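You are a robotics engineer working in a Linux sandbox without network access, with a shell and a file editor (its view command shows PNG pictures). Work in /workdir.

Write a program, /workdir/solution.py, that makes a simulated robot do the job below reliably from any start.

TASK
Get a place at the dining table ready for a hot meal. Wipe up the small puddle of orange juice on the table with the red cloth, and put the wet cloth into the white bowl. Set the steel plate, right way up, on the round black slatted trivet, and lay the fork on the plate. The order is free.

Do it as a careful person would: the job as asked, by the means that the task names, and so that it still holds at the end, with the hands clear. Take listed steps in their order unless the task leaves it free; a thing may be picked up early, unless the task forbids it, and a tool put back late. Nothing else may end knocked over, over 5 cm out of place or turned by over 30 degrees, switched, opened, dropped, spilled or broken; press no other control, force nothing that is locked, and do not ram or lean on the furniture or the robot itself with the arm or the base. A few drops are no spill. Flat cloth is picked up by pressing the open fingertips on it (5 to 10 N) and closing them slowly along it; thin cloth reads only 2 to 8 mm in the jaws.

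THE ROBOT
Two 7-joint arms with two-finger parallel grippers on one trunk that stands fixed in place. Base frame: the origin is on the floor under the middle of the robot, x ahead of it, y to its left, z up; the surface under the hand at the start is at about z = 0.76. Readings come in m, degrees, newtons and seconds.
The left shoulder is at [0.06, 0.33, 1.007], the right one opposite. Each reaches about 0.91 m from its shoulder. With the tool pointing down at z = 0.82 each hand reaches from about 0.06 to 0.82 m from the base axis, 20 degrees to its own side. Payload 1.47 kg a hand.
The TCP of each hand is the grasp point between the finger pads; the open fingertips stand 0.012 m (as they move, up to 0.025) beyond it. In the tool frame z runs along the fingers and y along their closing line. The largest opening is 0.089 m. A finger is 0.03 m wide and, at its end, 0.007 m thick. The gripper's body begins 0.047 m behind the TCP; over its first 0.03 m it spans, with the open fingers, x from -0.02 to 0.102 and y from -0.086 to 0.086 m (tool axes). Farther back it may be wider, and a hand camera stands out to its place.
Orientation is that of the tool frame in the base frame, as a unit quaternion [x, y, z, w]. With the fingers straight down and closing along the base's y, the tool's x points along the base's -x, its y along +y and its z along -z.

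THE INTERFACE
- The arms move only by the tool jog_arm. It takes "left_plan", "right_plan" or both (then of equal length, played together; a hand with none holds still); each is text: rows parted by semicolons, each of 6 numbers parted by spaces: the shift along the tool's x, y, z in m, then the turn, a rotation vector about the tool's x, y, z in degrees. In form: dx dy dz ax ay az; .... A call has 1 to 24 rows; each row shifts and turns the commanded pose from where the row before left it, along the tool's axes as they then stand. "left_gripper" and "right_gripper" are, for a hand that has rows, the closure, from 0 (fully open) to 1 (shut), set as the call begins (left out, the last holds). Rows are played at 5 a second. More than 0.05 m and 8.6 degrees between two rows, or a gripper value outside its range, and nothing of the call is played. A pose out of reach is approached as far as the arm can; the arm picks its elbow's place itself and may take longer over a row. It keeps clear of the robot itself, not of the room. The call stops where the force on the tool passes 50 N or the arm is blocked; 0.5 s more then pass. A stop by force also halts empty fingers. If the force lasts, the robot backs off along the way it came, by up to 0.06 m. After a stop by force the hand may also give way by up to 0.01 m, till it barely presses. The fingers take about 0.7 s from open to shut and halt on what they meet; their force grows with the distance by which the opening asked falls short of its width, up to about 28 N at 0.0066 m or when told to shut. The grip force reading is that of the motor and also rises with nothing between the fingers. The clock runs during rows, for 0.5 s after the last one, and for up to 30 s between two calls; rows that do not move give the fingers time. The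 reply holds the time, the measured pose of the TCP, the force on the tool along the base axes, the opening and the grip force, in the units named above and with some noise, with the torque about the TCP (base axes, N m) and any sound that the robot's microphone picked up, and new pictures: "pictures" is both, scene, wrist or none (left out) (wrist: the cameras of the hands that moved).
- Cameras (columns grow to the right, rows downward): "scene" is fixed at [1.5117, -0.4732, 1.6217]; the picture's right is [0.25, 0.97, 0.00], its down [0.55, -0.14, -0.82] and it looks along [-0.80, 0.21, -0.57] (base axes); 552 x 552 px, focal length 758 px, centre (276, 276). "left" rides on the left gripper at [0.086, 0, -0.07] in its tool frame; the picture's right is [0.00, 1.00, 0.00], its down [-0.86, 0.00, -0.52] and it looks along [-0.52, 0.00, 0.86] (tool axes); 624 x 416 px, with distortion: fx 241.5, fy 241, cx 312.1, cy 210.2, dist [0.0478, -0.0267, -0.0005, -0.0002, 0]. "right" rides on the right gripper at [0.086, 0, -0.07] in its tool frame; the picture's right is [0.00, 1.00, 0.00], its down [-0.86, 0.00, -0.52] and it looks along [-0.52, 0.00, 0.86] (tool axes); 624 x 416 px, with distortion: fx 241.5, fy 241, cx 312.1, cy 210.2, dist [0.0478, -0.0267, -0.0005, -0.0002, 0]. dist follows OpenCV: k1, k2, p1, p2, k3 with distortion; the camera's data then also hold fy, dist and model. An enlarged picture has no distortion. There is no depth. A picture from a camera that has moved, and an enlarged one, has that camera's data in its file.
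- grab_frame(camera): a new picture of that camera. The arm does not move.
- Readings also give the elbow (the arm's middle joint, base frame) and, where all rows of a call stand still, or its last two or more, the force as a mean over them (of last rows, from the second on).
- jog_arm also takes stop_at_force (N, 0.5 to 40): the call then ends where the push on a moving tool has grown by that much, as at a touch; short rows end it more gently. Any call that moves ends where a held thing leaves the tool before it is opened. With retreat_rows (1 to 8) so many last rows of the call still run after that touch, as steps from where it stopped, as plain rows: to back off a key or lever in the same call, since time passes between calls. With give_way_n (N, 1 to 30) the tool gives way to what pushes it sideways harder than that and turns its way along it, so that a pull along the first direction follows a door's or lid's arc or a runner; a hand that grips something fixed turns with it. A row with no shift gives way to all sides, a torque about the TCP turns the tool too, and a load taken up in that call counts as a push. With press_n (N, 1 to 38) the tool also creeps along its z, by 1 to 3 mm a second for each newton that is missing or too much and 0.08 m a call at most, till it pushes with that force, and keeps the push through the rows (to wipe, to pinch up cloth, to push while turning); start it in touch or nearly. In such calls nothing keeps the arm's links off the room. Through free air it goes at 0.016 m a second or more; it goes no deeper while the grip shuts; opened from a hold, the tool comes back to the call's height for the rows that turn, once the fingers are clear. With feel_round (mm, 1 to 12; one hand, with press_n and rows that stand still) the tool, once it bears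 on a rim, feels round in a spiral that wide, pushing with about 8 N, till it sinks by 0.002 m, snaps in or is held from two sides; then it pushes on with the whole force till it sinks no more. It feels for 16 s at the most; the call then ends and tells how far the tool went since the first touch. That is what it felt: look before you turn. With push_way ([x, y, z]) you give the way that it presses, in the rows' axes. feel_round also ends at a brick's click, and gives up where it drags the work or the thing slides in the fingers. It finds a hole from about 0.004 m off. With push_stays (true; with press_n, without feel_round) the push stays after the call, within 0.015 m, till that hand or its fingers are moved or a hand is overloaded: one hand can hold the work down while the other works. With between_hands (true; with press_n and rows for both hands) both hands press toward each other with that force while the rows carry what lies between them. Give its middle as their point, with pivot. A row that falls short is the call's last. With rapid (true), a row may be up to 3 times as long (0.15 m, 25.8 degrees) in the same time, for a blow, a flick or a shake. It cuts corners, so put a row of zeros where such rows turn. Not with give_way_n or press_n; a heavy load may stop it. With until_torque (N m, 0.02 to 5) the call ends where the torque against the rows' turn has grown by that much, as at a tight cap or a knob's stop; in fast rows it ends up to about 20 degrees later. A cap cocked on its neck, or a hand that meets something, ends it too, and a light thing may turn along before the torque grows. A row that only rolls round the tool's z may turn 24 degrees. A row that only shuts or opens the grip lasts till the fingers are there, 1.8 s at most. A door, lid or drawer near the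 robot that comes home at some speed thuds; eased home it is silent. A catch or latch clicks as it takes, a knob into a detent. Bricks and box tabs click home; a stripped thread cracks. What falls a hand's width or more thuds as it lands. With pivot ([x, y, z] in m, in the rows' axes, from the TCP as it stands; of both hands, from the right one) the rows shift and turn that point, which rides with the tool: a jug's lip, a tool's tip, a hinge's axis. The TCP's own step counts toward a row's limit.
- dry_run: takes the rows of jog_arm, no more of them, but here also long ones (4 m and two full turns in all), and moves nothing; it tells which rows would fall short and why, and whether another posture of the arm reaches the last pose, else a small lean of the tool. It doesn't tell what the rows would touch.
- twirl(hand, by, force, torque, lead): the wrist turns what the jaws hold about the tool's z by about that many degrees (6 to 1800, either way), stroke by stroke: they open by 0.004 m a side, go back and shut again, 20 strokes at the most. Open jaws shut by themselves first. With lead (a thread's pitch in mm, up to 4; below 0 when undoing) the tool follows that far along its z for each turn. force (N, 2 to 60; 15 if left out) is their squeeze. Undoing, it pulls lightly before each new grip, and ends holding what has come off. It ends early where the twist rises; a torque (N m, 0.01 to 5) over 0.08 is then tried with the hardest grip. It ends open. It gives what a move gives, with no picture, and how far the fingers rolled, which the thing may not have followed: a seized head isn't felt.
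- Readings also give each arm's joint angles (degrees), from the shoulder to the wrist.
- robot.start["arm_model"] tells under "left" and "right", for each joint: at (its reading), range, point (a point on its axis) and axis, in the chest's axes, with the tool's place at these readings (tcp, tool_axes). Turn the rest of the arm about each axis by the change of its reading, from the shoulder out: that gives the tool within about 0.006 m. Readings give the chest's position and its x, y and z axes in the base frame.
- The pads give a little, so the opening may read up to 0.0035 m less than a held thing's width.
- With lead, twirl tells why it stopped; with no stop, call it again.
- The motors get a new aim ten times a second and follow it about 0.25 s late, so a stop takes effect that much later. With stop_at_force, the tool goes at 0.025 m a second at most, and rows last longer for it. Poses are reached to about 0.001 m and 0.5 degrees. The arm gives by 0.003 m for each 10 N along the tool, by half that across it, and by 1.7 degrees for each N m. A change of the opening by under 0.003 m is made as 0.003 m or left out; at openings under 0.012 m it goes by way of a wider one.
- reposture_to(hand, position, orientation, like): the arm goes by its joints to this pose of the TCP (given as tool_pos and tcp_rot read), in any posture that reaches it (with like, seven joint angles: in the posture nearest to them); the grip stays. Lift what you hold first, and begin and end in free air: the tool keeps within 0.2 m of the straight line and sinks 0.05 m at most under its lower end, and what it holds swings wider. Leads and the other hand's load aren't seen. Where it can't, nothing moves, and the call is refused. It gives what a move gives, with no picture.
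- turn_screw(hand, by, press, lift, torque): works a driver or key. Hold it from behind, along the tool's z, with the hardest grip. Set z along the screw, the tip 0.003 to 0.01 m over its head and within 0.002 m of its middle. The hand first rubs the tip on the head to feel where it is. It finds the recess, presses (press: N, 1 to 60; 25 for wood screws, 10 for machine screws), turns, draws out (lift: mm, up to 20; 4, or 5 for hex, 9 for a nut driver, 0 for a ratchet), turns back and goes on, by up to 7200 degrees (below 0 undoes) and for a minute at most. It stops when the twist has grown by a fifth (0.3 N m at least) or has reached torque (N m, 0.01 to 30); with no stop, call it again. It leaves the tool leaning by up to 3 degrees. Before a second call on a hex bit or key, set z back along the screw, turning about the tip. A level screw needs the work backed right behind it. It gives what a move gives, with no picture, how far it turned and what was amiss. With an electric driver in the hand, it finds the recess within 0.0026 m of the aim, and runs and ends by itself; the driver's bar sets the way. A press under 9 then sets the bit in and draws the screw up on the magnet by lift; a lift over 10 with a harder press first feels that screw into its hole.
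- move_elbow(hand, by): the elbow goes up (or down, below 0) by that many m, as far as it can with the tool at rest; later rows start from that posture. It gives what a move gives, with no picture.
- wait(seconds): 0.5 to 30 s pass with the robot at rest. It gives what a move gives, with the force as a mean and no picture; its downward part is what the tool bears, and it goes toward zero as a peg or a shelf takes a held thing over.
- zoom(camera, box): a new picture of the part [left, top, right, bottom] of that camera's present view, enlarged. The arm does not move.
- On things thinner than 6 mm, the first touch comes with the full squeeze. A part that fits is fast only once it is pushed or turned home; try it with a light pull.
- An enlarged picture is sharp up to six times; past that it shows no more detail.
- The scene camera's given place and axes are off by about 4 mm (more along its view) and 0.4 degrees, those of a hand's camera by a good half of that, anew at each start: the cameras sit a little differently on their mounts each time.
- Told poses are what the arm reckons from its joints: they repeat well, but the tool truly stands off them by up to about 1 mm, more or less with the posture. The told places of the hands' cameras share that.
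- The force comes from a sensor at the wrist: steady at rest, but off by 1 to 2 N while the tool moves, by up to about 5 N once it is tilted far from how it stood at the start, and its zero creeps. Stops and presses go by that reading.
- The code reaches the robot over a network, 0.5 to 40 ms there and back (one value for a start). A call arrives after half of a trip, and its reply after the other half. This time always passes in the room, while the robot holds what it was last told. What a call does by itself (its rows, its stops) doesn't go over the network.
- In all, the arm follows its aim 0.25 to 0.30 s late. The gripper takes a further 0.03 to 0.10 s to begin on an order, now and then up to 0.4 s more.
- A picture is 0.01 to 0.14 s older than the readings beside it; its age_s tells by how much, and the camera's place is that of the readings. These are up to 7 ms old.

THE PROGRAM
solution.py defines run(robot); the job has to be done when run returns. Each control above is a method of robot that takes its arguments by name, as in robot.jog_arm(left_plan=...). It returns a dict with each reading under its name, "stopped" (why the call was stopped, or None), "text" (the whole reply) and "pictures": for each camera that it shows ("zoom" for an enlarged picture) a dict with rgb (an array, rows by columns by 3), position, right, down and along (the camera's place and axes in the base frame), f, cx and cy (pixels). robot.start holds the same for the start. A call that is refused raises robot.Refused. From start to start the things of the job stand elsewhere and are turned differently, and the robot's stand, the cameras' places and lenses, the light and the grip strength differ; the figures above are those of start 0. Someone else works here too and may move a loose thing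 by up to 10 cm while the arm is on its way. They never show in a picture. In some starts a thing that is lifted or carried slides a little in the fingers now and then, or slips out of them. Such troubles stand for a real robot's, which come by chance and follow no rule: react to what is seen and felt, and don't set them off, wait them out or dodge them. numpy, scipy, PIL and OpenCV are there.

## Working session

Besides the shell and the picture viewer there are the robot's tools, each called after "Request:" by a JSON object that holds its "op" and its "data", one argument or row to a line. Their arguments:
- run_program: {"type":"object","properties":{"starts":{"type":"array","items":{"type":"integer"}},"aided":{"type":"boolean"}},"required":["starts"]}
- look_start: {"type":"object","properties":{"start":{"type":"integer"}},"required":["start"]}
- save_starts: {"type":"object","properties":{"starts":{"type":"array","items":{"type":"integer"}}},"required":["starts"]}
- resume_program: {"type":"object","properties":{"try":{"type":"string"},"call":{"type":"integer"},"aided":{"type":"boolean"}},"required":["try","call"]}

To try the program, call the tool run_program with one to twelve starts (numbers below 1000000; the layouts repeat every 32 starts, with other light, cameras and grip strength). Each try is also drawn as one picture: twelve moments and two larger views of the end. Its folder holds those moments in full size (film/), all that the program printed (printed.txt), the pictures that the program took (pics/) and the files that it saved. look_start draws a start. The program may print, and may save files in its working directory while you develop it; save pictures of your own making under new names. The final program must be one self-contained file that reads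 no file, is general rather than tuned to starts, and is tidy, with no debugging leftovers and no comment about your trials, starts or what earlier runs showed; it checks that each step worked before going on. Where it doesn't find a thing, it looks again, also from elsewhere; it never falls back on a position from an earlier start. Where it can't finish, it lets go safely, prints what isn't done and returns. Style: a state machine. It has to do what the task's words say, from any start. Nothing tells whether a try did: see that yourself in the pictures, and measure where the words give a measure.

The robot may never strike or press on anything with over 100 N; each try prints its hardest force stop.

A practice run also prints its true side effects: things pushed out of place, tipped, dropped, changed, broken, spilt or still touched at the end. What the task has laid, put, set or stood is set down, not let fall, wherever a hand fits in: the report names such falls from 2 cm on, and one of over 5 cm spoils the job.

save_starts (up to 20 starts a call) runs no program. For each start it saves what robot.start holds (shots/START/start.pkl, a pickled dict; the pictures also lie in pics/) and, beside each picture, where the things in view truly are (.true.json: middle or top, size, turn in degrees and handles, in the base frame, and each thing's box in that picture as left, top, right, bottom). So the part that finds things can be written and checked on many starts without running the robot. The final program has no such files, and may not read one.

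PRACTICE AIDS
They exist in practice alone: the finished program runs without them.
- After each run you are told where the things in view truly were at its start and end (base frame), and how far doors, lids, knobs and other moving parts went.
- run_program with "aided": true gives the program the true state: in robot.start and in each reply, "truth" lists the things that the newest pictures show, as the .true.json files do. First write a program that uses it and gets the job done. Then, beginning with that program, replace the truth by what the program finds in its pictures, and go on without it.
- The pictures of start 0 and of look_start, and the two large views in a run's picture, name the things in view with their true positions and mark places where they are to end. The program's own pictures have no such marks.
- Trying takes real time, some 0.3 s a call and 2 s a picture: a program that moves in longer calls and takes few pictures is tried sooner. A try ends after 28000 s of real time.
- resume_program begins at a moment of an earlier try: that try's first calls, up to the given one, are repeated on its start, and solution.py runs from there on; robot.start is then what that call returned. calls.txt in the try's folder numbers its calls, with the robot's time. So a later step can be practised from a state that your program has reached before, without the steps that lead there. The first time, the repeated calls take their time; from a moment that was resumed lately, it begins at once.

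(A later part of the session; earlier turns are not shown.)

Request:
{"op": "run_program", "data": {
  "starts": [241,243,212,213,214,215,216,217]
}}

```text
start 241: the program ran to its end; ended at 375 s after 301 calls; force stops 0; side effects: none; picture: runs/018_start241/film.png
truly, at the start (base frame, m): red cloth middle [0.908, -0.101, 0.773], its own corners [[0.857, 0.03, 0.763], [0.831, -0.119, 0.766], [0.851, -0.193, 0.783], [0.966, 0.001, 0.781]], 51% lying open; cereal bowl middle [0.65, -0.24, 0.794], turned -90.0 degrees; steel plate middle [0.397, -0.083, 0.774], turned 108.0 degrees; trivet middle [0.37, 0.22, 0.769], turned -90.0 degrees; fork middle [0.807, 0.17, 0.771], turned 144.0 degrees
truly, at the end (base frame, m): red cloth middle [0.648, -0.24, 0.802], its own corners [[0.599, -0.233, 0.805], [0.591, -0.242, 0.826], [0.619, -0.299, 0.845], [0.674, -0.19, 0.795]], 18% lying open; cereal bowl middle [0.65, -0.24, 0.794], turned -90.0 degrees; steel plate middle [0.374, 0.218, 0.792], turned 109.0 degrees; trivet middle [0.37, 0.22, 0.769], turned -90.0 degrees; fork middle [0.371, 0.237, 0.801], turned -89.0 degrees
   0.0 s  survey
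   7.2 s  take_plate
  25.5 s  set_plate
          the plate has not met the trivet
  34.7 s  let_go
  39.5 s  survey
  44.2 s  take_fork
  66.9 s  lay_fork
          the left arm was stopped in row 3 (left hand): the arm was blocked (upper arm on something outside); the commanded pose is now the measured one
  68.0 s  let_go
  74.6 s  survey
  78.5 s  take_fork
          the fork is not in the grip (0.0000 m)
 105.9 s  let_go
 108.7 s  survey
 115.3 s  take_fork
          the fork is not in the grip (0.0000 m)
 142.1 s  let_go
 145.0 s  survey
 151.9 s  take_fork
          the right arm was stopped in row 3 (right hand): the held thing left the tool; the commanded pose is now the measured one
 181.6 s  let_go
 184.3 s  survey
 191.8 s  take_fork
          the right arm was stopped in row 3 (right hand): the held thing left the tool; the commanded pose is now the measured one
 220.6 s  let_go
 223.3 s  survey
 229.6 s  take_fork
          the right arm was stopped in row 3 (right hand): the held thing left the tool; the commanded pose is now the measured one
 258.6 s  let_go
 261.3 s  survey
 269.1 s  take_fork
 300.4 s  lay_fork
 309.3 s  survey
 314.4 s  take_cloth
 334.1 s  wipe
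 351.5 s  stow_cloth
 360.9 s  survey
 370.5 s  finish
The place is ready.

start 243: the program ran to its end; ended at 140 s after 122 calls; force stops 0; side effects: none; picture: runs/018_start243/film.png
truly, at the start (base frame, m): red cloth middle [0.908, -0.151, 0.773], its own corners [[0.857, -0.02, 0.763], [0.831, -0.169, 0.766], [0.851, -0.242, 0.783], [0.966, -0.049, 0.781]], 51% lying open; cereal bowl middle [0.65, -0.29, 0.794], turned -90.0 degrees; steel plate middle [0.395, -0.14, 0.774], turned 162.0 degrees; trivet middle [0.37, 0.17, 0.769], turned -90.0 degrees; fork middle [0.706, 0.086, 0.771], turned 176.0 degrees; lid middle [0.749, 0.274, 0.771], turned -44.0 degrees
truly, at the end (base frame, m): red cloth middle [0.646, -0.287, 0.801], its own corners [[0.636, -0.239, 0.791], [0.592, -0.271, 0.82], [0.595, -0.294, 0.816], [0.639, -0.278, 0.775]], 18% lying open; cereal bowl middle [0.65, -0.29, 0.794], turned -90.0 degrees; steel plate middle [0.372, 0.175, 0.792], turned 164.0 degrees; trivet middle [0.37, 0.17, 0.769], turned -90.0 degrees; fork middle [0.373, 0.183, 0.805], turned -109.0 degrees
   0.0 s  survey
   7.5 s  take_plate
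  24.9 s  set_plate
  38.2 s  survey
  44.8 s  take_fork
  63.1 s  lay_fork
  71.2 s  survey
  78.7 s  take_cloth
  98.7 s  wipe
 115.8 s  stow_cloth
 125.8 s  survey
 135.7 s  finish
The place is ready.

start 212: the program ran to its end; ended at 142 s after 126 calls; force stops 0; side effects: none; picture: runs/018_start212/film.png
truly, at the start (base frame, m): red cloth middle [0.908, -0.151, 0.773], its own corners [[0.857, -0.02, 0.763], [0.831, -0.169, 0.766], [0.851, -0.243, 0.783], [0.966, -0.049, 0.781]], 51% lying open; cereal bowl middle [0.65, -0.29, 0.794], turned -90.0 degrees; steel plate middle [0.389, -0.128, 0.774], turned -169.0 degrees; trivet middle [0.37, 0.17, 0.769], turned -90.0 degrees; fork middle [0.617, 0.022, 0.771], turned 86.0 degrees
truly, at the end (base frame, m): red cloth middle [0.649, -0.303, 0.806], its own corners [[0.616, -0.247, 0.792], [0.599, -0.292, 0.805], [0.625, -0.293, 0.794], [0.632, -0.275, 0.775]], 17% lying open; cereal bowl middle [0.65, -0.29, 0.794], turned -90.0 degrees; steel plate middle [0.372, 0.159, 0.792], turned -168.0 degrees; trivet middle [0.37, 0.17, 0.769], turned -90.0 degrees; fork middle [0.369, 0.139, 0.801], turned 80.0 degrees
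   0.0 s  survey
   7.4 s  take_plate
  23.9 s  set_plate
  35.7 s  survey
  40.0 s  take_fork
  63.6 s  lay_fork
  71.8 s  survey
  77.0 s  take_cloth
 101.3 s  wipe
 118.8 s  stow_cloth
 129.0 s  survey
 138.4 s  finish
The place is ready.

start 213: the program ran to its end; ended at 143 s after 123 calls; force stops 0; side effects: none; picture: runs/018_start213/film.png
truly, at the start (base frame, m): red cloth middle [0.677, -0.536, 0.773], its own corners [[0.733, -0.408, 0.763], [0.609, -0.495, 0.766], [0.572, -0.561, 0.783], [0.79, -0.505, 0.781]], 51% lying open; cereal bowl middle [0.396, -0.452, 0.794], turned -135.0 degrees; steel plate middle [0.309, -0.204, 0.774], turned 30.0 degrees; trivet middle [0.523, 0.071, 0.769], turned -135.0 degrees; fork middle [0.609, -0.21, 0.771], turned 48.0 degrees; spoon middle [0.531, -0.708, 0.768], turned 45.0 degrees
truly, at the end (base frame, m): red cloth middle [0.398, -0.441, 0.803], its own corners [[0.37, -0.413, 0.787], [0.349, -0.42, 0.806], [0.351, -0.436, 0.786], [0.408, -0.408, 0.792]], 19% lying open; cereal bowl middle [0.396, -0.452, 0.794], turned -135.0 degrees; steel plate middle [0.525, 0.076, 0.792], turned -39.0 degrees; trivet middle [0.523, 0.071, 0.769], turned -135.0 degrees; fork middle [0.514, 0.057, 0.801], turned 46.0 degrees
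   0.0 s  survey
  11.4 s  take_plate
  30.8 s  set_plate
  43.9 s  survey
  50.1 s  take_fork
  69.0 s  lay_fork
  77.6 s  survey
  83.2 s  take_cloth
 101.7 s  wipe
 119.4 s  stow_cloth
 128.8 s  survey
 138.9 s  finish
The place is ready.

start 214: the program ran to its end; ended at 138 s after 122 calls; force stops 0; side effects: none; picture: runs/018_start214/film.png
truly, at the start (base frame, m): red cloth middle [0.908, -0.151, 0.773], its own corners [[0.857, -0.02, 0.763], [0.831, -0.169, 0.766], [0.851, -0.242, 0.783], [0.966, -0.049, 0.781]], 51% lying open; cereal bowl middle [0.65, -0.29, 0.794], turned -90.0 degrees; steel plate middle [0.387, -0.145, 0.774], turned 9.0 degrees; trivet middle [0.37, 0.17, 0.769], turned -90.0 degrees; fork middle [0.73, 0.117, 0.771], turned -22.0 degrees
truly, at the end (base frame, m): red cloth middle [0.648, -0.294, 0.801], its own corners [[0.63, -0.246, 0.786], [0.59, -0.276, 0.815], [0.605, -0.362, 0.84], [0.648, -0.276, 0.774]], 19% lying open; cereal bowl middle [0.65, -0.29, 0.794], turned -90.0 degrees; steel plate middle [0.373, 0.173, 0.792], turned 10.0 degrees; trivet middle [0.37, 0.17, 0.769], turned -90.0 degrees; fork middle [0.357, 0.161, 0.801], turned 33.0 degrees
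   0.0 s  survey
   7.1 s  take_plate
  24.1 s  set_plate
  36.9 s  survey
  42.8 s  take_fork
  63.3 s  lay_fork
  71.5 s  survey
  78.0 s  take_cloth
  97.6 s  wipe
 114.6 s  stow_cloth
 124.5 s  survey
 134.4 s  finish
The place is ready.

start 215: the program ran to its end; ended at 161 s after 146 calls; force stops 0; side effects: none; picture: runs/018_start215/film.png
truly, at the start (base frame, m): red cloth middle [0.908, -0.201, 0.773], its own corners [[0.857, -0.07, 0.763], [0.831, -0.219, 0.766], [0.851, -0.293, 0.783], [0.966, -0.099, 0.781]], 51% lying open; cereal bowl middle [0.65, -0.34, 0.794], turned -90.0 degrees; steel plate middle [0.402, -0.21, 0.774], turned 71.0 degrees; trivet middle [0.37, 0.12, 0.769], turned -90.0 degrees; fork middle [0.602, -0.003, 0.771], turned -111.0 degrees; lid middle [0.749, 0.224, 0.771], turned -44.0 degrees; toothpick tube middle [0.763, 0.239, 0.771], turned -44.0 degrees
truly, at the end (base frame, m): red cloth middle [0.651, -0.35, 0.807], its own corners [[0.594, -0.349, 0.795], [0.595, -0.346, 0.806], [0.618, -0.343, 0.785], [0.653, -0.331, 0.774]], 18% lying open; cereal bowl middle [0.65, -0.34, 0.794], turned -90.0 degrees; steel plate middle [0.37, 0.111, 0.792], turned 69.0 degrees; fork middle [0.377, 0.13, 0.801], turned -111.0 degrees
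   0.0 s  survey
   7.8 s  take_plate
          the right arm was stopped in row 3 (right hand): the held thing left the tool; the commanded pose is now the measured one
  22.2 s  let_go
  24.9 s  survey
  29.0 s  take_plate
  45.4 s  set_plate
  58.8 s  survey
  64.7 s  take_fork
  88.4 s  lay_fork
  96.6 s  survey
 101.4 s  take_cloth
 120.0 s  wipe
 136.5 s  stow_cloth
 146.6 s  survey
 156.6 s  finish
The place is ready.

start 216: the program ran to its end; ended at 143 s after 122 calls; force stops 0; side effects: none; picture: runs/018_start216/film.png
truly, at the start (base frame, m): red cloth middle [0.908, -0.151, 0.773], its own corners [[0.857, -0.02, 0.763], [0.831, -0.169, 0.766], [0.851, -0.243, 0.783], [0.966, -0.049, 0.781]], 51% lying open; cereal bowl middle [0.65, -0.29, 0.794], turned -90.0 degrees; steel plate middle [0.39, -0.061, 0.774], turned -86.0 degrees; trivet middle [0.37, 0.17, 0.769], turned -90.0 degrees; fork middle [0.581, 0.087, 0.771], turned 109.0 degrees
truly, at the end (base frame, m): red cloth middle [0.646, -0.292, 0.803], its own corners [[0.626, -0.247, 0.787], [0.595, -0.275, 0.817], [0.606, -0.359, 0.84], [0.64, -0.277, 0.776]], 19% lying open; cereal bowl middle [0.65, -0.29, 0.794], turned -90.0 degrees; steel plate middle [0.371, 0.171, 0.792], turned -85.0 degrees; trivet middle [0.37, 0.17, 0.769], turned -90.0 degrees; fork middle [0.376, 0.153, 0.801], turned 105.0 degrees
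   0.0 s  survey
   7.3 s  take_plate
  24.3 s  set_plate
  34.5 s  survey
  39.5 s  take_fork
  64.8 s  lay_fork
  73.1 s  survey
  78.5 s  take_cloth
 100.4 s  wipe
 118.1 s  stow_cloth
 128.1 s  survey
 138.9 s  finish
The place is ready.

start 217: the program ran to its end; ended at 136 s after 124 calls; force stops 0; side effects: none; picture: runs/018_start217/film.png
truly, at the start (base frame, m): red cloth middle [0.908, -0.151, 0.773], its own corners [[0.857, -0.02, 0.763], [0.831, -0.169, 0.766], [0.851, -0.243, 0.783], [0.966, -0.049, 0.781]], 51% lying open; cereal bowl middle [0.65, -0.29, 0.794], turned -90.0 degrees; steel plate middle [0.402, -0.12, 0.774], turned -65.0 degrees; trivet middle [0.37, 0.17, 0.769], turned -90.0 degrees; fork middle [0.619, 0.135, 0.771], turned 3.0 degrees; lid middle [0.749, 0.274, 0.771], turned -44.0 degrees
truly, at the end (base frame, m): red cloth middle [0.65, -0.301, 0.804], its own corners [[0.604, -0.251, 0.806], [0.596, -0.277, 0.805], [0.602, -0.336, 0.848], [0.659, -0.285, 0.774]], 19% lying open; cereal bowl middle [0.65, -0.29, 0.794], turned -90.0 degrees; steel plate middle [0.375, 0.166, 0.792], turned -65.0 degrees; trivet middle [0.37, 0.17, 0.769], turned -90.0 degrees; fork middle [0.354, 0.166, 0.801], turned -1.0 degrees
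   0.0 s  survey
   7.3 s  take_plate
  23.9 s  set_plate
          the plate has not met the trivet
  32.8 s  let_go
  37.1 s  survey
  41.6 s  take_fork
  59.2 s  lay_fork
  67.4 s  survey
  73.2 s  take_cloth
  95.0 s  wipe
 112.6 s  stow_cloth
 121.9 s  survey
 131.8 s  finish
The place is ready.
```

```bash
cd /workdir && ls && wc -l src/*.py && cat dev/log.sh && cat dev/ed.py
```

```text
dev
log.txt
pics
runs
shots
solution.py
src
start0
  207 src/a_head.py
  248 src/b_vision.py
   66 src/c_outline.py
  131 src/d_fork.py
  211 src/e_robot.py
  221 src/f_scene.py
  233 src/g_plan.py
  304 src/h_job.py
   28 src/z_debug.py
 1649 total
# usage: log.sh run-prefix [grep pattern] [width]
for d in /workdir/runs/$1*; do echo "== $(basename $d)"; grep -E "${2:-.}" $( [ -f $d/log.txt ] && echo $d/log.txt || echo $d/printed.txt ) | sed -E 's/ +/ /g; s/np.float64//g; s/array//g; s/the commanded pose.*//' | cut -c1-${3:-200}; done
def sub(f,a,b,n=1):
    s=open(f).read(); assert s.count(a)>=1,(f,a); open(f,'w').write(s.replace(a,b,n))
def cut(f,a,b,new):
    s=open(f).read(); i=s.index(a); j=s.index(b,i) if b else len(s); open(f,'w').write(s[:i]+new+s[j:])
```

```bash
cd /workdir && cat src/a_head.py src/e_robot.py
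```

```text
"""Get a place at the dining table ready for a hot meal.

The steel plate goes on the trivet and the fork on the plate; the puddle is wiped up with
the red cloth, which then goes into the bowl.  A state machine runs these steps.  Each step
looks just before it acts and again afterwards, and is repeated if it has not worked.
Lengths are in metres, in the robot's base frame; angles are in degrees unless noted.
"""
import copy
from collections import Counter, namedtuple
from contextlib import suppress
from itertools import product

import cv2
import numpy as np
from scipy import ndimage, signal
from scipy.spatial.transform import Rotation as Rot

UP = np.array([0.0, 0.0, 1.0])
SIDES = ("right", "left")
TABLE = 0.76
WORK_AREA = ((0.15, -0.80), (1.15, 0.50))
FULL_OPENING = 0.0887
EMPTY_GRIP = 0.0015
TRAVEL_HEIGHT = TABLE + 0.30                # above the chair backs
SHOULDER_DIP = {"right": 85, "left": 54}    # the left upper arm has a chair back to clear

# "contrast" is the step in brightness at the rim; the trivet's tells it from a shadow.
Round = namedtuple("Round", "name radius height contrast")
PLATE = Round("plate", 0.115, 0.026, 0.02)
TRIVET = Round("trivet", 0.090, 0.017, 0.075)
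BOWL = Round("bowl", 0.074, 0.067, 0.02)
PLATE_FOOT = 0.072
FORK_HALF = 0.0975


class StepFailed(Exception):
    """A step cannot go on from here; the state machine decides what comes next."""


# ---------------------------------------------------------------- geometry

def unit(v):
    v = np.asarray(v, float)
    return v / np.linalg.norm(v)


def at(xy, z):
    return np.array([xy[0], xy[1], z], float)


def heading(angle):
    """The level unit vector at this angle from the base's x."""
    return np.array([np.cos(np.radians(angle)), np.sin(np.radians(angle)), 0.0])


def bearing(v):
    return np.degrees(np.arctan2(v[1], v[0]))


def gap(a, b):
    """Distance between two points as seen from above."""
    return float(np.hypot(a[0] - b[0], a[1] - b[1]))


def turn(axis, angle):
    return Rot.from_rotvec(unit(axis) * np.radians(angle)).as_matrix()


def turned(pose, pivot, rotation):
    p, R = pose
    return pivot + rotation @ (p - pivot), rotation @ R


def moved(pose, by):
    return pose[0] + by, pose[1]


def tool_axes(along, camera_side):
    """The tool frame whose fingers point `along`, with the camera toward `camera_side`."""
    z = unit(along)
    x = unit(camera_side - z * (z @ camera_side))
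    return np.column_stack([x, np.cross(z, x), z])


def between(start, end, step, turn_step):
    """Evenly spaced poses that lead from one pose (left out) to another."""
    (p0, R0), (p1, R1) = start, end
    swing = Rot.from_matrix(R0.T @ R1).as_rotvec()
    n = int(np.ceil(max(np.linalg.norm(p1 - p0) / step,
                        np.degrees(np.linalg.norm(swing)) / turn_step, 1.0)))
    return [(p0 + (p1 - p0) * i / n, R0 @ Rot.from_rotvec(swing * i / n).as_matrix())
            for i in range(1, n + 1)]


# ---------------------------------------------------------------- the robot's shape

def tip_reach(opening):
    """How far the fingertips stand beyond the TCP; they swing on a 55 mm link."""
    return float(np.sqrt(0.055 ** 2 - (opening / 2 - 0.0089) ** 2)) - 0.030


def finger_balls(opening):
    """The fingers as balls (x, y, z, radius) in the tool frame."""
    y, tip = opening / 2, tip_reach(opening)
    return np.array([(x, s * (y + 0.005), tip - back, 0.009)
                     for s in (-1, 1) for x in (-0.008, 0.008)
                     for back in (0.008, 0.020, 0.032, 0.044)])


def gripper_balls(opening):
    """Finger links and housing as balls in the tool frame."""
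    y, tip = opening / 2, tip_reach(opening)
    links = [(x, s * (y + out), tip - back, r) for s in (-1, 1) for x in (-0.008, 0.008)
             for out, back, r in ((0.014, 0.046, 0.014), (0.022, 0.060, 0.015),
                                  (0.034, 0.074, 0.016))]
    return np.array(links + [(0, -0.025, -0.088, 0.043), (0, 0.025, -0.088, 0.043),
                             (-0.015, 0, -0.12, 0.05)])


CAMERA_BALLS = np.array([(0.090, 0, -0.076, 0.028), (0.06, 0, -0.11, 0.02)])
CAMERA_PLACE = np.array([0.086, 0.0, -0.07])


def placed(balls, p, R):
    return np.column_stack([p + balls[:, :3] @ R.T, balls[:, 3]])


def dip(q):
    """How far the upper arm leans forward, as seen from the robot's side."""
    return np.degrees(np.arctan2(np.sin(q[1]) * np.cos(q[0]), np.cos(q[1])))


class Kinematics:
    """One arm's joint model, in the base frame; joint angles are in radians."""

    def __init__(self, start, side):
        model = start["arm_model"][side]
        origin, chest = np.array(start["chest position"]), np.array(start["chest axes"])
        self.zero = np.radians(model["at"])
        self.low, self.high = np.radians(model["range"]).T
        self.points = origin + np.array(model["point"]) @ chest
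        self.axes = np.array([unit(a) for a in np.array(model["axis"]) @ chest])
        self.tcp = origin + np.array(model["tcp"]) @ chest
        self.tool = Rot.from_matrix((np.array(model["tool_axes"]) @ chest).T).as_matrix()
        self.shoulder = self.points[0]
        self.cross = np.array([np.cross(np.eye(3), a) for a in self.axes])

    def forward(self, q):
        """TCP position and axes, and each joint's point and axis."""
        d = (q - self.zero)[:, None, None]
        turns = np.eye(3) + np.sin(d) * self.cross + (1 - np.cos(d)) * (self.cross @ self.cross)
        R, t = np.eye(3), np.zeros(3)
        points, axes = np.empty((7, 3)), np.empty((7, 3))
        for i in range(7):
            points[i], axes[i] = R @ self.points[i] + t, R @ self.axes[i]
            R = R @ turns[i]
            t = points[i] - R @ self.points[i]
        return R @ self.tcp + t, R @ self.tool, points, axes

    def solve(self, p, R, q, steps=25):
        """The posture near q that reaches the pose, or None."""
        for _ in range(steps):
            p0, R0, points, axes = self.forward(q)
            error = np.r_[p - p0, 0.3 * Rot.from_matrix(R @ R0.T).as_rotvec()]
            size = np.linalg.norm(error)
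            if size < 5e-4:
                return q
            J = np.vstack([np.cross(axes, p0 - points).T, 0.3 * axes.T])
            step = J.T @ np.linalg.solve(J @ J.T + (1e-5 + 0.02 * size) * np.eye(6), error)
            q = q + step * min(1.0, 0.5 / np.abs(step).max())
        return None

    def margin(self, q):
        """Degrees left to the nearest joint limit, or to a stretched elbow."""
        return np.degrees(min((q - self.low).min(), (self.high - q).min(), q[3] - 0.5))

    def posture(self, p, R):
        """An elbow-up posture for the pose that is clear of the joint limits, or None."""
        wrist = p - 0.2 * R[:, 2] - self.shoulder
        reach = np.hypot(wrist[0], wrist[1])
        if np.linalg.norm(wrist) > 0.74:
            return None
        q = np.array([np.arctan2(wrist[1], wrist[0]) * self.axes[0][2], 2.2 * reach - 0.75,
                      0.0, 2.9 - 2.5 * reach, 0.0, 1.0, 0.0])
        _, R0, _, axes = self.forward(q)
        roll = Rot.from_matrix(R @ R0.T).as_quat(canonical=True)
        q[6] = 2 * np.arctan2(roll[:3] @ axes[6], roll[3])
        q = self.solve(p, R, q, steps=40)
        if q is None:
            return None
        q = (q + np.pi) % (2 * np.pi) - np.pi
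        return q if self.margin(q) > 10 else None

    def link_balls(self, q):
        """The arm from the wrist back to the shoulder as balls in the base frame."""
        _, R, points, _ = self.forward(q)
        chain = [points[6], points[6] - 0.097 * R[:, 2], points[5], points[3], self.shoulder]
        return np.array([(*(a + (b - a) * t), 0.058) for a, b in zip(chain, chain[1:])
                         for t in np.linspace(0, 1, 2 + int(np.linalg.norm(b - a) / 0.07))])

    def stand_balls(self):
        return np.array([(*(self.shoulder - UP * drop), 0.07) for drop in (0, 0.08, 0.16, 0.24)])

    def balls(self, q, opening, with_camera=True):
        p, R = self.forward(q)[:2]
        hand = [finger_balls(opening), gripper_balls(opening)] + [CAMERA_BALLS] * with_camera
        return np.vstack([placed(np.vstack(hand), p, R), self.link_balls(q), self.stand_balls()])

# ---------------------------------------------------------------- moving and looking

class Hand:
    """One arm with its gripper and camera."""

    def __init__(self, rig, side):
        self.rig, self.side = rig, side
        self.model = Kinematics(rig.robot.start, side)
        self.deepest_dip = SHOULDER_DIP[side]
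        sign = np.sign(self.model.shoulder[1])
        inward = heading(-42 * sign)
        self.parked = at((0.43, 0.38 * sign), TABLE + 0.43), tool_axes(0.84 * inward - UP, inward)
        self.parked_balls = self.model.balls(self.model.posture(*self.parked), 0.015)

    def reading(self, name):
        return self.rig.readings[f"{self.side}_{name}"]

    @property
    def pose(self):
        return np.array(self.reading("tool_pos")), Rot.from_quat(self.reading("tcp_rot")).as_matrix()

    @property
    def joints(self):
        return np.radians(self.reading("joint angles"))

    @property
    def opening(self):
        return float(self.reading("gripper_width"))

    def outward(self, point):
        """The level direction from this arm's shoulder to a point."""
        return unit(at(point[:2] - self.model.shoulder[:2], 0.0))

    def leaning(self, point, lean):
        """Fingers down but leaning away from the shoulder, with the camera on the far side."""
        out, lean = self.outward(point), np.radians(lean)
        return tool_axes(out * np.sin(lean) - UP * np.cos(lean), out)

    def posture(self, p, R):
        q = self.model.posture(p, R)
        return q if q is not None and self.allows(q) else None

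    def allows(self, q):
        return self.model.margin(q) > 6 and dip(q) < self.deepest_dip

    def follow(self, poses, q):
        """The postures in which the arm would pass through the poses from q, or None."""
        postures, last = [], self.model.forward(q)[:2]
        for pose in poses:
            for p, R in between(last, pose, 0.05, 15):
                q = self.model.solve(p, R, q)
                if q is None or not self.allows(q):
                    return None
                postures.append(q)
            last = pose
        return postures

    def jog(self, rows, opening=None, **options):
        """Play rows; returns why they were stopped, or None."""
        if opening is not None:
            options[f"{self.side}_gripper"] = float(np.clip(1 - opening / FULL_OPENING, 0, 1))
        for i in range(0, len(rows), 24):
            plan = "; ".join(" ".join(f"{v:.5f}" for v in row) for row in rows[i:i + 24])
            stopped = self.rig.call("jog_arm", **{f"{self.side}_plan": plan}, **options)["stopped"]
            if stopped and "upper arm" in stopped:
                self.deepest_dip = min(self.deepest_dip, dip(self.joints) - 3)
            if stopped:
                return stopped
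        return None

    def rows(self, poses, step):
        rows, last = [], self.pose
        for pose in poses:
            for p, R in between(last, pose, step, min(8.0, 300 * step)):
                swing = Rot.from_matrix(last[1].T @ R).as_rotvec(degrees=True)
                rows.append(np.r_[last[1].T @ (p - last[0]), swing])
                last = p, R
        return rows

    def go(self, *poses, step=0.035, opening=None, **options):
        """Move through the poses in straight lines; the last one has to be reached."""
        stopped = self.jog(self.rows(poses, step), opening, **options)
        if stopped:
            raise StepFailed(f"the {self.side} arm was {stopped}")
        (p, R), (goal, goal_axes) = self.pose, poses[-1]
        miss = np.linalg.norm(p - goal) + 0.1 * Rot.from_matrix(R.T @ goal_axes).magnitude()
        if miss > (0.04 if "press_n" in options else 0.015):
            raise StepFailed(f"the {self.side} arm fell short of its aim")

    def feel(self, *poses, force, step=0.005, opening=None):
        """Move slowly through the poses until the push reaches `force`; True if it did."""
        stopped = self.jog(self.rows(poses, step), opening, stop_at_force=force)
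        if stopped and "as much as was asked" not in stopped:
            raise StepFailed(f"the {self.side} arm was {stopped}")
        return bool(stopped)

    def shift(self, by, **options):
        p, R = self.pose
        self.go((p + by, R), **options)

    def grip(self, opening, rows=3):
        self.jog([np.zeros(6)] * rows, opening)

    def aloft(self, p, R):
        """A pose at travelling height from which the arm can go straight to the given one."""
        for back in np.arange(0.0, 0.25, 0.04):
            high = at(p - back * self.outward(p), max(p[2], TRAVEL_HEIGHT))
            q = self.posture(high, R)
            if q is not None and self.follow([(p, R)], q):
                return high, q
        return None, None

    def rise(self):
        p, R = self.pose
        if p[2] < TRAVEL_HEIGHT - 0.01:
            high, _ = self.aloft(p, R)
            high = at(p - 0.1 * self.outward(p), TRAVEL_HEIGHT) if high is None else high
            first = at(p + 0.1 * (high - p), max(p[2], TABLE + 0.13))
            self.jog(self.rows([(first, R), (high, R)], 0.035))

    def fly(self, p, R, opening):
        """Take the empty hand to a pose well above the table, from wherever it is."""
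        here, axes = self.pose
        near = gap(here, p) < 0.15 and Rot.from_matrix(axes.T @ R).magnitude() < 0.7
        if not (near and here[2] > TABLE + 0.11 and self.follow([(p, R)], self.joints)):
            high, q = self.aloft(p, R)
            if high is None:
                raise StepFailed(f"the {self.side} arm has no way to its aim")
            self.rise()
            reply = self.rig.call("reposture_to", hand=self.side, position=high.tolist(),
                                  orientation=Rot.from_matrix(R).as_quat().tolist(),
                                  like=np.degrees(q).tolist())
            if reply["stopped"]:
                raise StepFailed(f"the {self.side} arm was {reply['stopped']}")
        self.go((p, R), opening=opening)

    def park(self):
        """Wait high on the arm's own side, with the camera on the table."""
        if np.linalg.norm(self.pose[0] - self.parked[0]) > 0.01:
            self.fly(*self.parked, opening=0.015)

    def travel(self, p, R, opening=None):
        """Go to a pose over the table, once the other hand is out of the way."""
        self.rig.other(self).park()
        self.fly(p, R, opening)

    def viewpoint(self, target, distance):
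        """A pose whose camera looks as steeply as it can at a point, clear of the fingers."""
        for lean in (14, 5, 24, -5, 34, -15, 44, 54):
            R = self.leaning(target, lean)
            p = target - distance * (R @ unit([-0.26, 0.0, 0.97])) - R @ CAMERA_PLACE
            q = self.posture(p, R)
            if q is not None and self.model.margin(q) > 25 and self.aloft(p, R)[0] is not None:
                return p, R
        return None


class Rig:
    """The robot: its two hands, its cameras and its newest readings."""

    def __init__(self, robot):
        self.robot = robot
        self.readings = dict(robot.start)
        self.hands = {side: Hand(self, side) for side in SIDES}

    def call(self, name, **arguments):
        try:
            reply = getattr(self.robot, name)(**arguments)
        except self.robot.Refused as refusal:
            raise StepFailed(f"{name} was refused: {refusal}") from refusal
        self.readings.update(reply)
        return reply

    def other(self, hand):
        return self.hands[SIDES[1 - SIDES.index(hand.side)]]

    def park(self):
        for hand in self.hands.values():
            hand.park()

    def view(self, picture, camera):
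        balls = [hand.model.balls(hand.joints, hand.opening, with_camera=side != camera)
                 for side, hand in self.hands.items()]
        return View(picture, camera, np.vstack(balls))

    def look(self, camera):
        return self.view(self.call("grab_frame", camera=camera)["pictures"][camera], camera)

    def look_all(self):
        return [self.look(camera) for camera in (*SIDES, "scene")]

    def look_closely(self, point, distance):
        """A view from right above a point by the nearer hand that can take one, or None."""
        for hand in sorted(self.hands.values(), key=lambda h: gap(h.model.shoulder, point)):
            pose = hand.viewpoint(point, distance)
            if pose is not None:
                hand.travel(*pose)
                return self.look(hand.side)
        return None

    def zoom(self, wide, point, reach):
        """An enlarged picture of what lies within `reach` of a point of the wide view."""
        half = max(reach / wide.pixel_size(point), 45.0)
        size = np.array(wide.rgb.shape[1::-1])
        half = min(half, size.min() / 2 - 1)
        middle = np.clip(wide.project(point), half, size - half)
        box = [int(v) for v in (*(middle - half), *(middle + half))]
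        reply = self.call("zoom", camera=wide.camera, box=box)
        return self.view(reply["pictures"]["zoom"], wide.camera)
```

```bash
cd /workdir && cat src/g_plan.py
```

```text
# ---------------------------------------------------------------- choosing how to hold things

RIM_OPENING, RIM_GRIP = 0.030, 0.004
RIM_DEPTH = 0.027                       # how far the jaws reach over the plate's rim
PICK_SLOPE, CARRY_SLOPE, SET_SLOPE = 36, 11, 23
FORK_OPENING, CLOTH_OPENING = 0.035, 0.07
FORK_SPOTS = {-0.008: 0.0, -0.04: 1.5, -0.075: 4.0, 0.05: 5.0}   # from its middle: their cost

RimHold = namedtuple("RimHold", "hand azimuth side")
ForkHold = namedtuple("ForkHold", "fork grasp")


def cheapest(options, extra_cost):
    """Of (cost, option) pairs, the one for which cost + extra_cost(option) is least."""
    best = np.inf, None
    for cost, option in sorted(options, key=lambda pair: pair[0]):
        if cost >= best[0]:
            break
        best = min(best, (cost + extra_cost(option), option), key=lambda pair: pair[0])
    return best


def choose(options, extra_cost, purpose):
    cost, option = cheapest(options, extra_cost)
    if cost == np.inf:
        raise StepFailed(f"there is no clear way to {purpose}")
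    return option


def risk(hand, poses, obstacles, opening, q=None):
    """A cost for passing near obstacles or joint limits, and the posture at the end.

    Without a posture q to start from, the hand comes to the first pose from above.
    """
    q = hand.aloft(*poses[0])[1] if q is None else q
    postures = None if q is None else hand.follow(poses, q)
    if postures is None:
        return np.inf, None
    model, room = hand.model, 1.0
    gripper = np.vstack([finger_balls(opening), gripper_balls(opening)])
    robot = np.vstack([model.stand_balls(), hand.rig.other(hand).parked_balls])
    for q in postures:
        p, R = model.forward(q)[:2]
        arm = np.vstack([placed(CAMERA_BALLS, p, R), model.link_balls(q)])
        arm = arm[np.linalg.norm(arm[:, :3] - model.shoulder, axis=1) > 0.2]
        body = np.vstack([arm, placed(gripper, p, R)])
        apart = np.linalg.norm(body[:, None, :3] - robot[:, :3], axis=-1) - body[:, 3:] - robot[:, 3]
        room = min(room, obstacles.clearance(body), apart.min(),
                   (arm[:, 2] - arm[:, 3]).min() - TABLE)
    if room < 0:
        return np.inf, None
    margin = min(min(model.margin(q), 20 + hand.deepest_dip - dip(q)) for q in postures)
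    return 100 * max(0, 0.03 - room) + 0.1 * max(0, 28 - margin), postures[-1]


def with_tips_at(point, R, opening):
    """The pose in which the fingers' lowest edge is level with a point between their tips."""
    p = point - tip_reach(opening) * R[:, 2]
    return p + UP * (0.012 * abs(R[2, 0]) + (opening / 2 + 0.007) * abs(R[2, 1])), R


def rim_pose(centre, hold, slope, opening):
    """The pose that has the lower pad under the rim of a level plate, sloping down to it."""
    out, slope = heading(hold.azimuth), np.radians(slope)
    along = -out * np.cos(slope) - UP * np.sin(slope)
    upper = -out * np.sin(slope) + UP * np.cos(slope)
    p = (centre + out * PLATE.radius + along * (RIM_DEPTH - tip_reach(opening))
         + upper * (opening / 2 - 0.002))
    return p, tool_axes(along, hold.side * np.cross(UP, out))


def plate_approach(scene, hold):
    """Hovering, beside the rim, and astride it; the lower tip always stays off the table."""
    out = heading(hold.azimuth)
    height = scene.plate[2] + PLATE.radius * (scene.plate_slope @ out[:2])
    too_low = max(0.0, TABLE + PLATE.height - height)
    centre = at(scene.plate, height + too_low) - out * (0.003 + too_low)
    astride = rim_pose(centre, hold, PICK_SLOPE, RIM_OPENING)
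    beside = moved(astride, 0.04 * out)
    return moved(beside, 0.06 * UP), beside, astride


def plate_delivery(centre, target, hold):
    """Over the target at the plate's present height, set down on it, and drawn back."""
    down = rim_pose(at(target, TABLE + TRIVET.height + PLATE.height), hold, SET_SLOPE, RIM_GRIP)
    over = rim_pose(at(target, centre[2]), hold, CARRY_SLOPE, RIM_GRIP)
    return over, down, moved(down, -0.045 * down[1][:, 2])


def plate_carry_height(scene):
    tallest = scene.obstacles("plate", "chair").tallest(scene.plate, scene.trivet, PLATE.radius)
    return TABLE + tallest + 0.033 + PLATE.height


def plate_turns(hold):
    return [(0.012 * abs(by), hold._replace(azimuth=hold.azimuth + by)) for by in range(-90, 91, 15)]


def plan_plate(scene):
    """Where on the rim to take the plate so that it can also be set down."""
    at_pick, at_place = scene.obstacles("plate", "trivet"), scene.obstacles("plate", "trivet")
    if gap(scene.plate, scene.trivet) > TRIVET.radius + PLATE_FOOT:
        at_pick = scene.obstacles("plate")
    lifted = at(scene.plate, plate_carry_height(scene))

    def cost(hold):
        poses = [*plate_approach(scene, hold), rim_pose(lifted, hold, CARRY_SLOPE, RIM_GRIP)]
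        first, q = risk(hold.hand, poses, at_pick, RIM_OPENING)
        if q is None:
            return np.inf
        return first + cheapest(plate_turns(hold), lambda end: risk(
            hold.hand, plate_delivery(lifted, scene.trivet, end), at_place, RIM_GRIP, q)[0])[0]

    options = []
    for hand, azimuth, side in product(scene.rig.hands.values(), range(0, 360, 12), (1, -1)):
        own_side = heading(azimuth)[1] * np.sign(hand.model.shoulder[1])
        downhill = max(0.0, -scene.plate_slope @ heading(azimuth)[:2])
        options.append((15 * gap(hand.model.shoulder, scene.plate) - own_side + 10 * downhill,
                        RimHold(hand, azimuth, side)))
    return choose(options, cost, "take the plate")


def fork_axes(fork):
    return turn(UP, fork.angle) @ turn((0, -1, 0), fork.pitch)


def carrying(grasp, start, end):
    """The pose that takes a fork, grasped where it lay at the start, to another place."""
    swing = fork_axes(end) @ fork_axes(start).T
    return moved(turned(grasp, start.centre, swing), end.centre - start.centre)


def fork_grasp(fork, hold):
    """The pose with the open fingertips on both sides of the handle."""
    spot, pitch, roll, flip = hold
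    along, across, up = fork_axes(fork).T
    R = turn(along, roll) @ turn(across, pitch) @ tool_axes(-up, flip * along)
    p, _ = with_tips_at(np.zeros(3), fork_axes(fork).T @ R, FORK_OPENING)
    return fork.centre + fork_axes(fork) @ p + spot * along, R


def fork_lift(scene, fork):
    """The fork's way, low over the table, to a place higher than the plate's rim."""
    high = scene.plate[2] + 0.02
    if gap(fork.centre, scene.plate) < PLATE.radius + FORK_HALF and fork.centre[2] > TABLE:
        return [fork._replace(centre=at(fork.centre, max(high, fork.centre[2] + 0.02)), pitch=0)]
    away = unit(at(fork.centre - scene.plate, 0.0))
    beside = scene.plate + (PLATE.radius + FORK_HALF + 0.02) * away
    others = scene.obstacles("plate", "trivet", "fork", "chair")
    low = TABLE + 0.014 + others.tallest(fork.centre, beside, 0.05)
    places = at(fork.centre, low), at(beside, low), at(beside, max(low, high))
    return [fork._replace(centre=place) for place in places]


def fork_delivery(scene, fork, by):
    """The fork over the plate, turned by an angle, and on it with its tines dipped."""
    angle = fork.angle + by
    middle = scene.plate - 0.013 * heading(angle)
    return (fork._replace(centre=middle + 0.02 * UP, angle=angle, pitch=0),
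            fork._replace(centre=middle - 0.017 * UP, angle=angle, pitch=-9))


def fork_turns():
    return [(0.004 * abs(by), by) for by in range(-180, 181, 15)]


def plan_fork(scene):
    """The hand, and how it leans, to take the fork so that it can also be laid on the plate."""
    fork, at_place = scene.fork, scene.obstacles("fork", "plate", "trivet")
    beside_plate = gap(fork.centre, scene.plate) > PLATE.radius + 0.06
    at_pick = scene.obstacles("fork") if beside_plate else at_place
    lift = fork_lift(scene, fork)

    def cost(option):
        hand, grasp = option[0], fork_grasp(fork, option[1])
        poses = [moved(grasp, 0.07 * UP), grasp] + [carrying(grasp, fork, f) for f in lift]
        first, q = risk(hand, poses, at_pick, FORK_OPENING)
        if q is None:
            return np.inf
        return first + cheapest(fork_turns(), lambda by: risk(
            hand, [carrying(grasp, fork, f) for f in fork_delivery(scene, fork, by)],
            at_place, 0.02, q)[0])[0]

    holds = product(FORK_SPOTS, (0, 12, -12, 24, -24, 34, -34, 44, -44),
                    (0, 7, -7, 13, -13, 22, -22, 32, -32), (1, -1))
    options = [(FORK_SPOTS[hold[0]] + (hold[1] / 30) ** 2 + (hold[2] / 12) ** 4, (hand, hold))
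               for hold, hand in product(holds, scene.rig.hands.values())]
    return choose(options, cost, "take the fork")


def plan_cloth(scene, hand):
    """The pose that presses the open fingertips on the cloth, as near its middle as may be."""
    grid, cloth = scene.grid, scene.cloth
    depth = ndimage.distance_transform_edt(grid.mask(cloth.points)) * grid.cell
    inner = grid.place(np.argwhere(depth >= min(0.03, depth.max())))
    in_bowl = scene.bowl is not None and gap(cloth.centre, scene.bowl) < BOWL.radius + 0.03
    obstacles = scene.obstacles("cloth", *["bowl"] * in_bowl)
    options = []
    for nearer, lean in product((0.0, 0.03, 0.06, 0.09), (0, 15, 28, 36, 44, 52)):
        aim = (scene.bowl if in_bowl else cloth.centre)[:2] - nearer * hand.outward(cloth.centre)[:2]
        point = at(inner[np.argmin(np.linalg.norm(inner - aim, axis=1))], TABLE)
        options.append(((nearer / 0.04) ** 2 + (lean / 30) ** 2,
                        with_tips_at(point, hand.leaning(point, lean), CLOTH_OPENING)))
    return choose(options, lambda grasp: risk(
        hand, [moved(grasp, 0.1 * UP), grasp], obstacles, CLOTH_OPENING)[0], "take the cloth")


def plan_wipe(scene, hand, hang):
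    """From above the table beside the puddle, down, and to and fro across it."""
    puddle, obstacles = scene.puddle, scene.obstacles("cloth")
    centre, options = at(puddle.centre, TABLE + 0.005), []
    for by, lean in product(range(0, 360, 45), (10, 22, 34, 44)):
        along = heading(bearing(hand.outward(centre)) + by)
        across = np.cross(UP, along)
        length, width = (np.abs((puddle.points - puddle.centre) @ v[:2]).max() for v in (along, across))
        strokes = [(-1, 0), (1, 0), (1, 1), (-1, 1), (-1, -1), (1, -1), (1, 0), (-1, 0)]
        poses = [with_tips_at(centre + along * a * (length + 0.025) + across * b * 0.7 * width,
                              hand.leaning(centre, lean), 0.0) for a, b in strokes]
        options.append((abs(by - 180) / 200 + (lean / 30) ** 2, [moved(poses[0], hang * UP)] + poses))
    return choose(options, lambda poses: risk(hand, poses, obstacles, 0.01, hand.joints)[0],
                  "wipe the puddle")


def plan_stow(scene, hand, hang):
    """With the cloth hanging over the bowl, and with the fingertips down in it."""
    obstacles, options = scene.obstacles("cloth", "bowl"), []
    for lean in (0, 10, 20, 30):
        down = with_tips_at(scene.bowl - 0.03 * UP, hand.leaning(scene.bowl, lean), 0.0)
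        options.append(((lean / 15) ** 2, (moved(down, (hang + 0.03) * UP), down)))
    return choose(options, lambda poses: risk(hand, poses, obstacles, 0.04, hand.joints)[0],
                  "reach the bowl")
```

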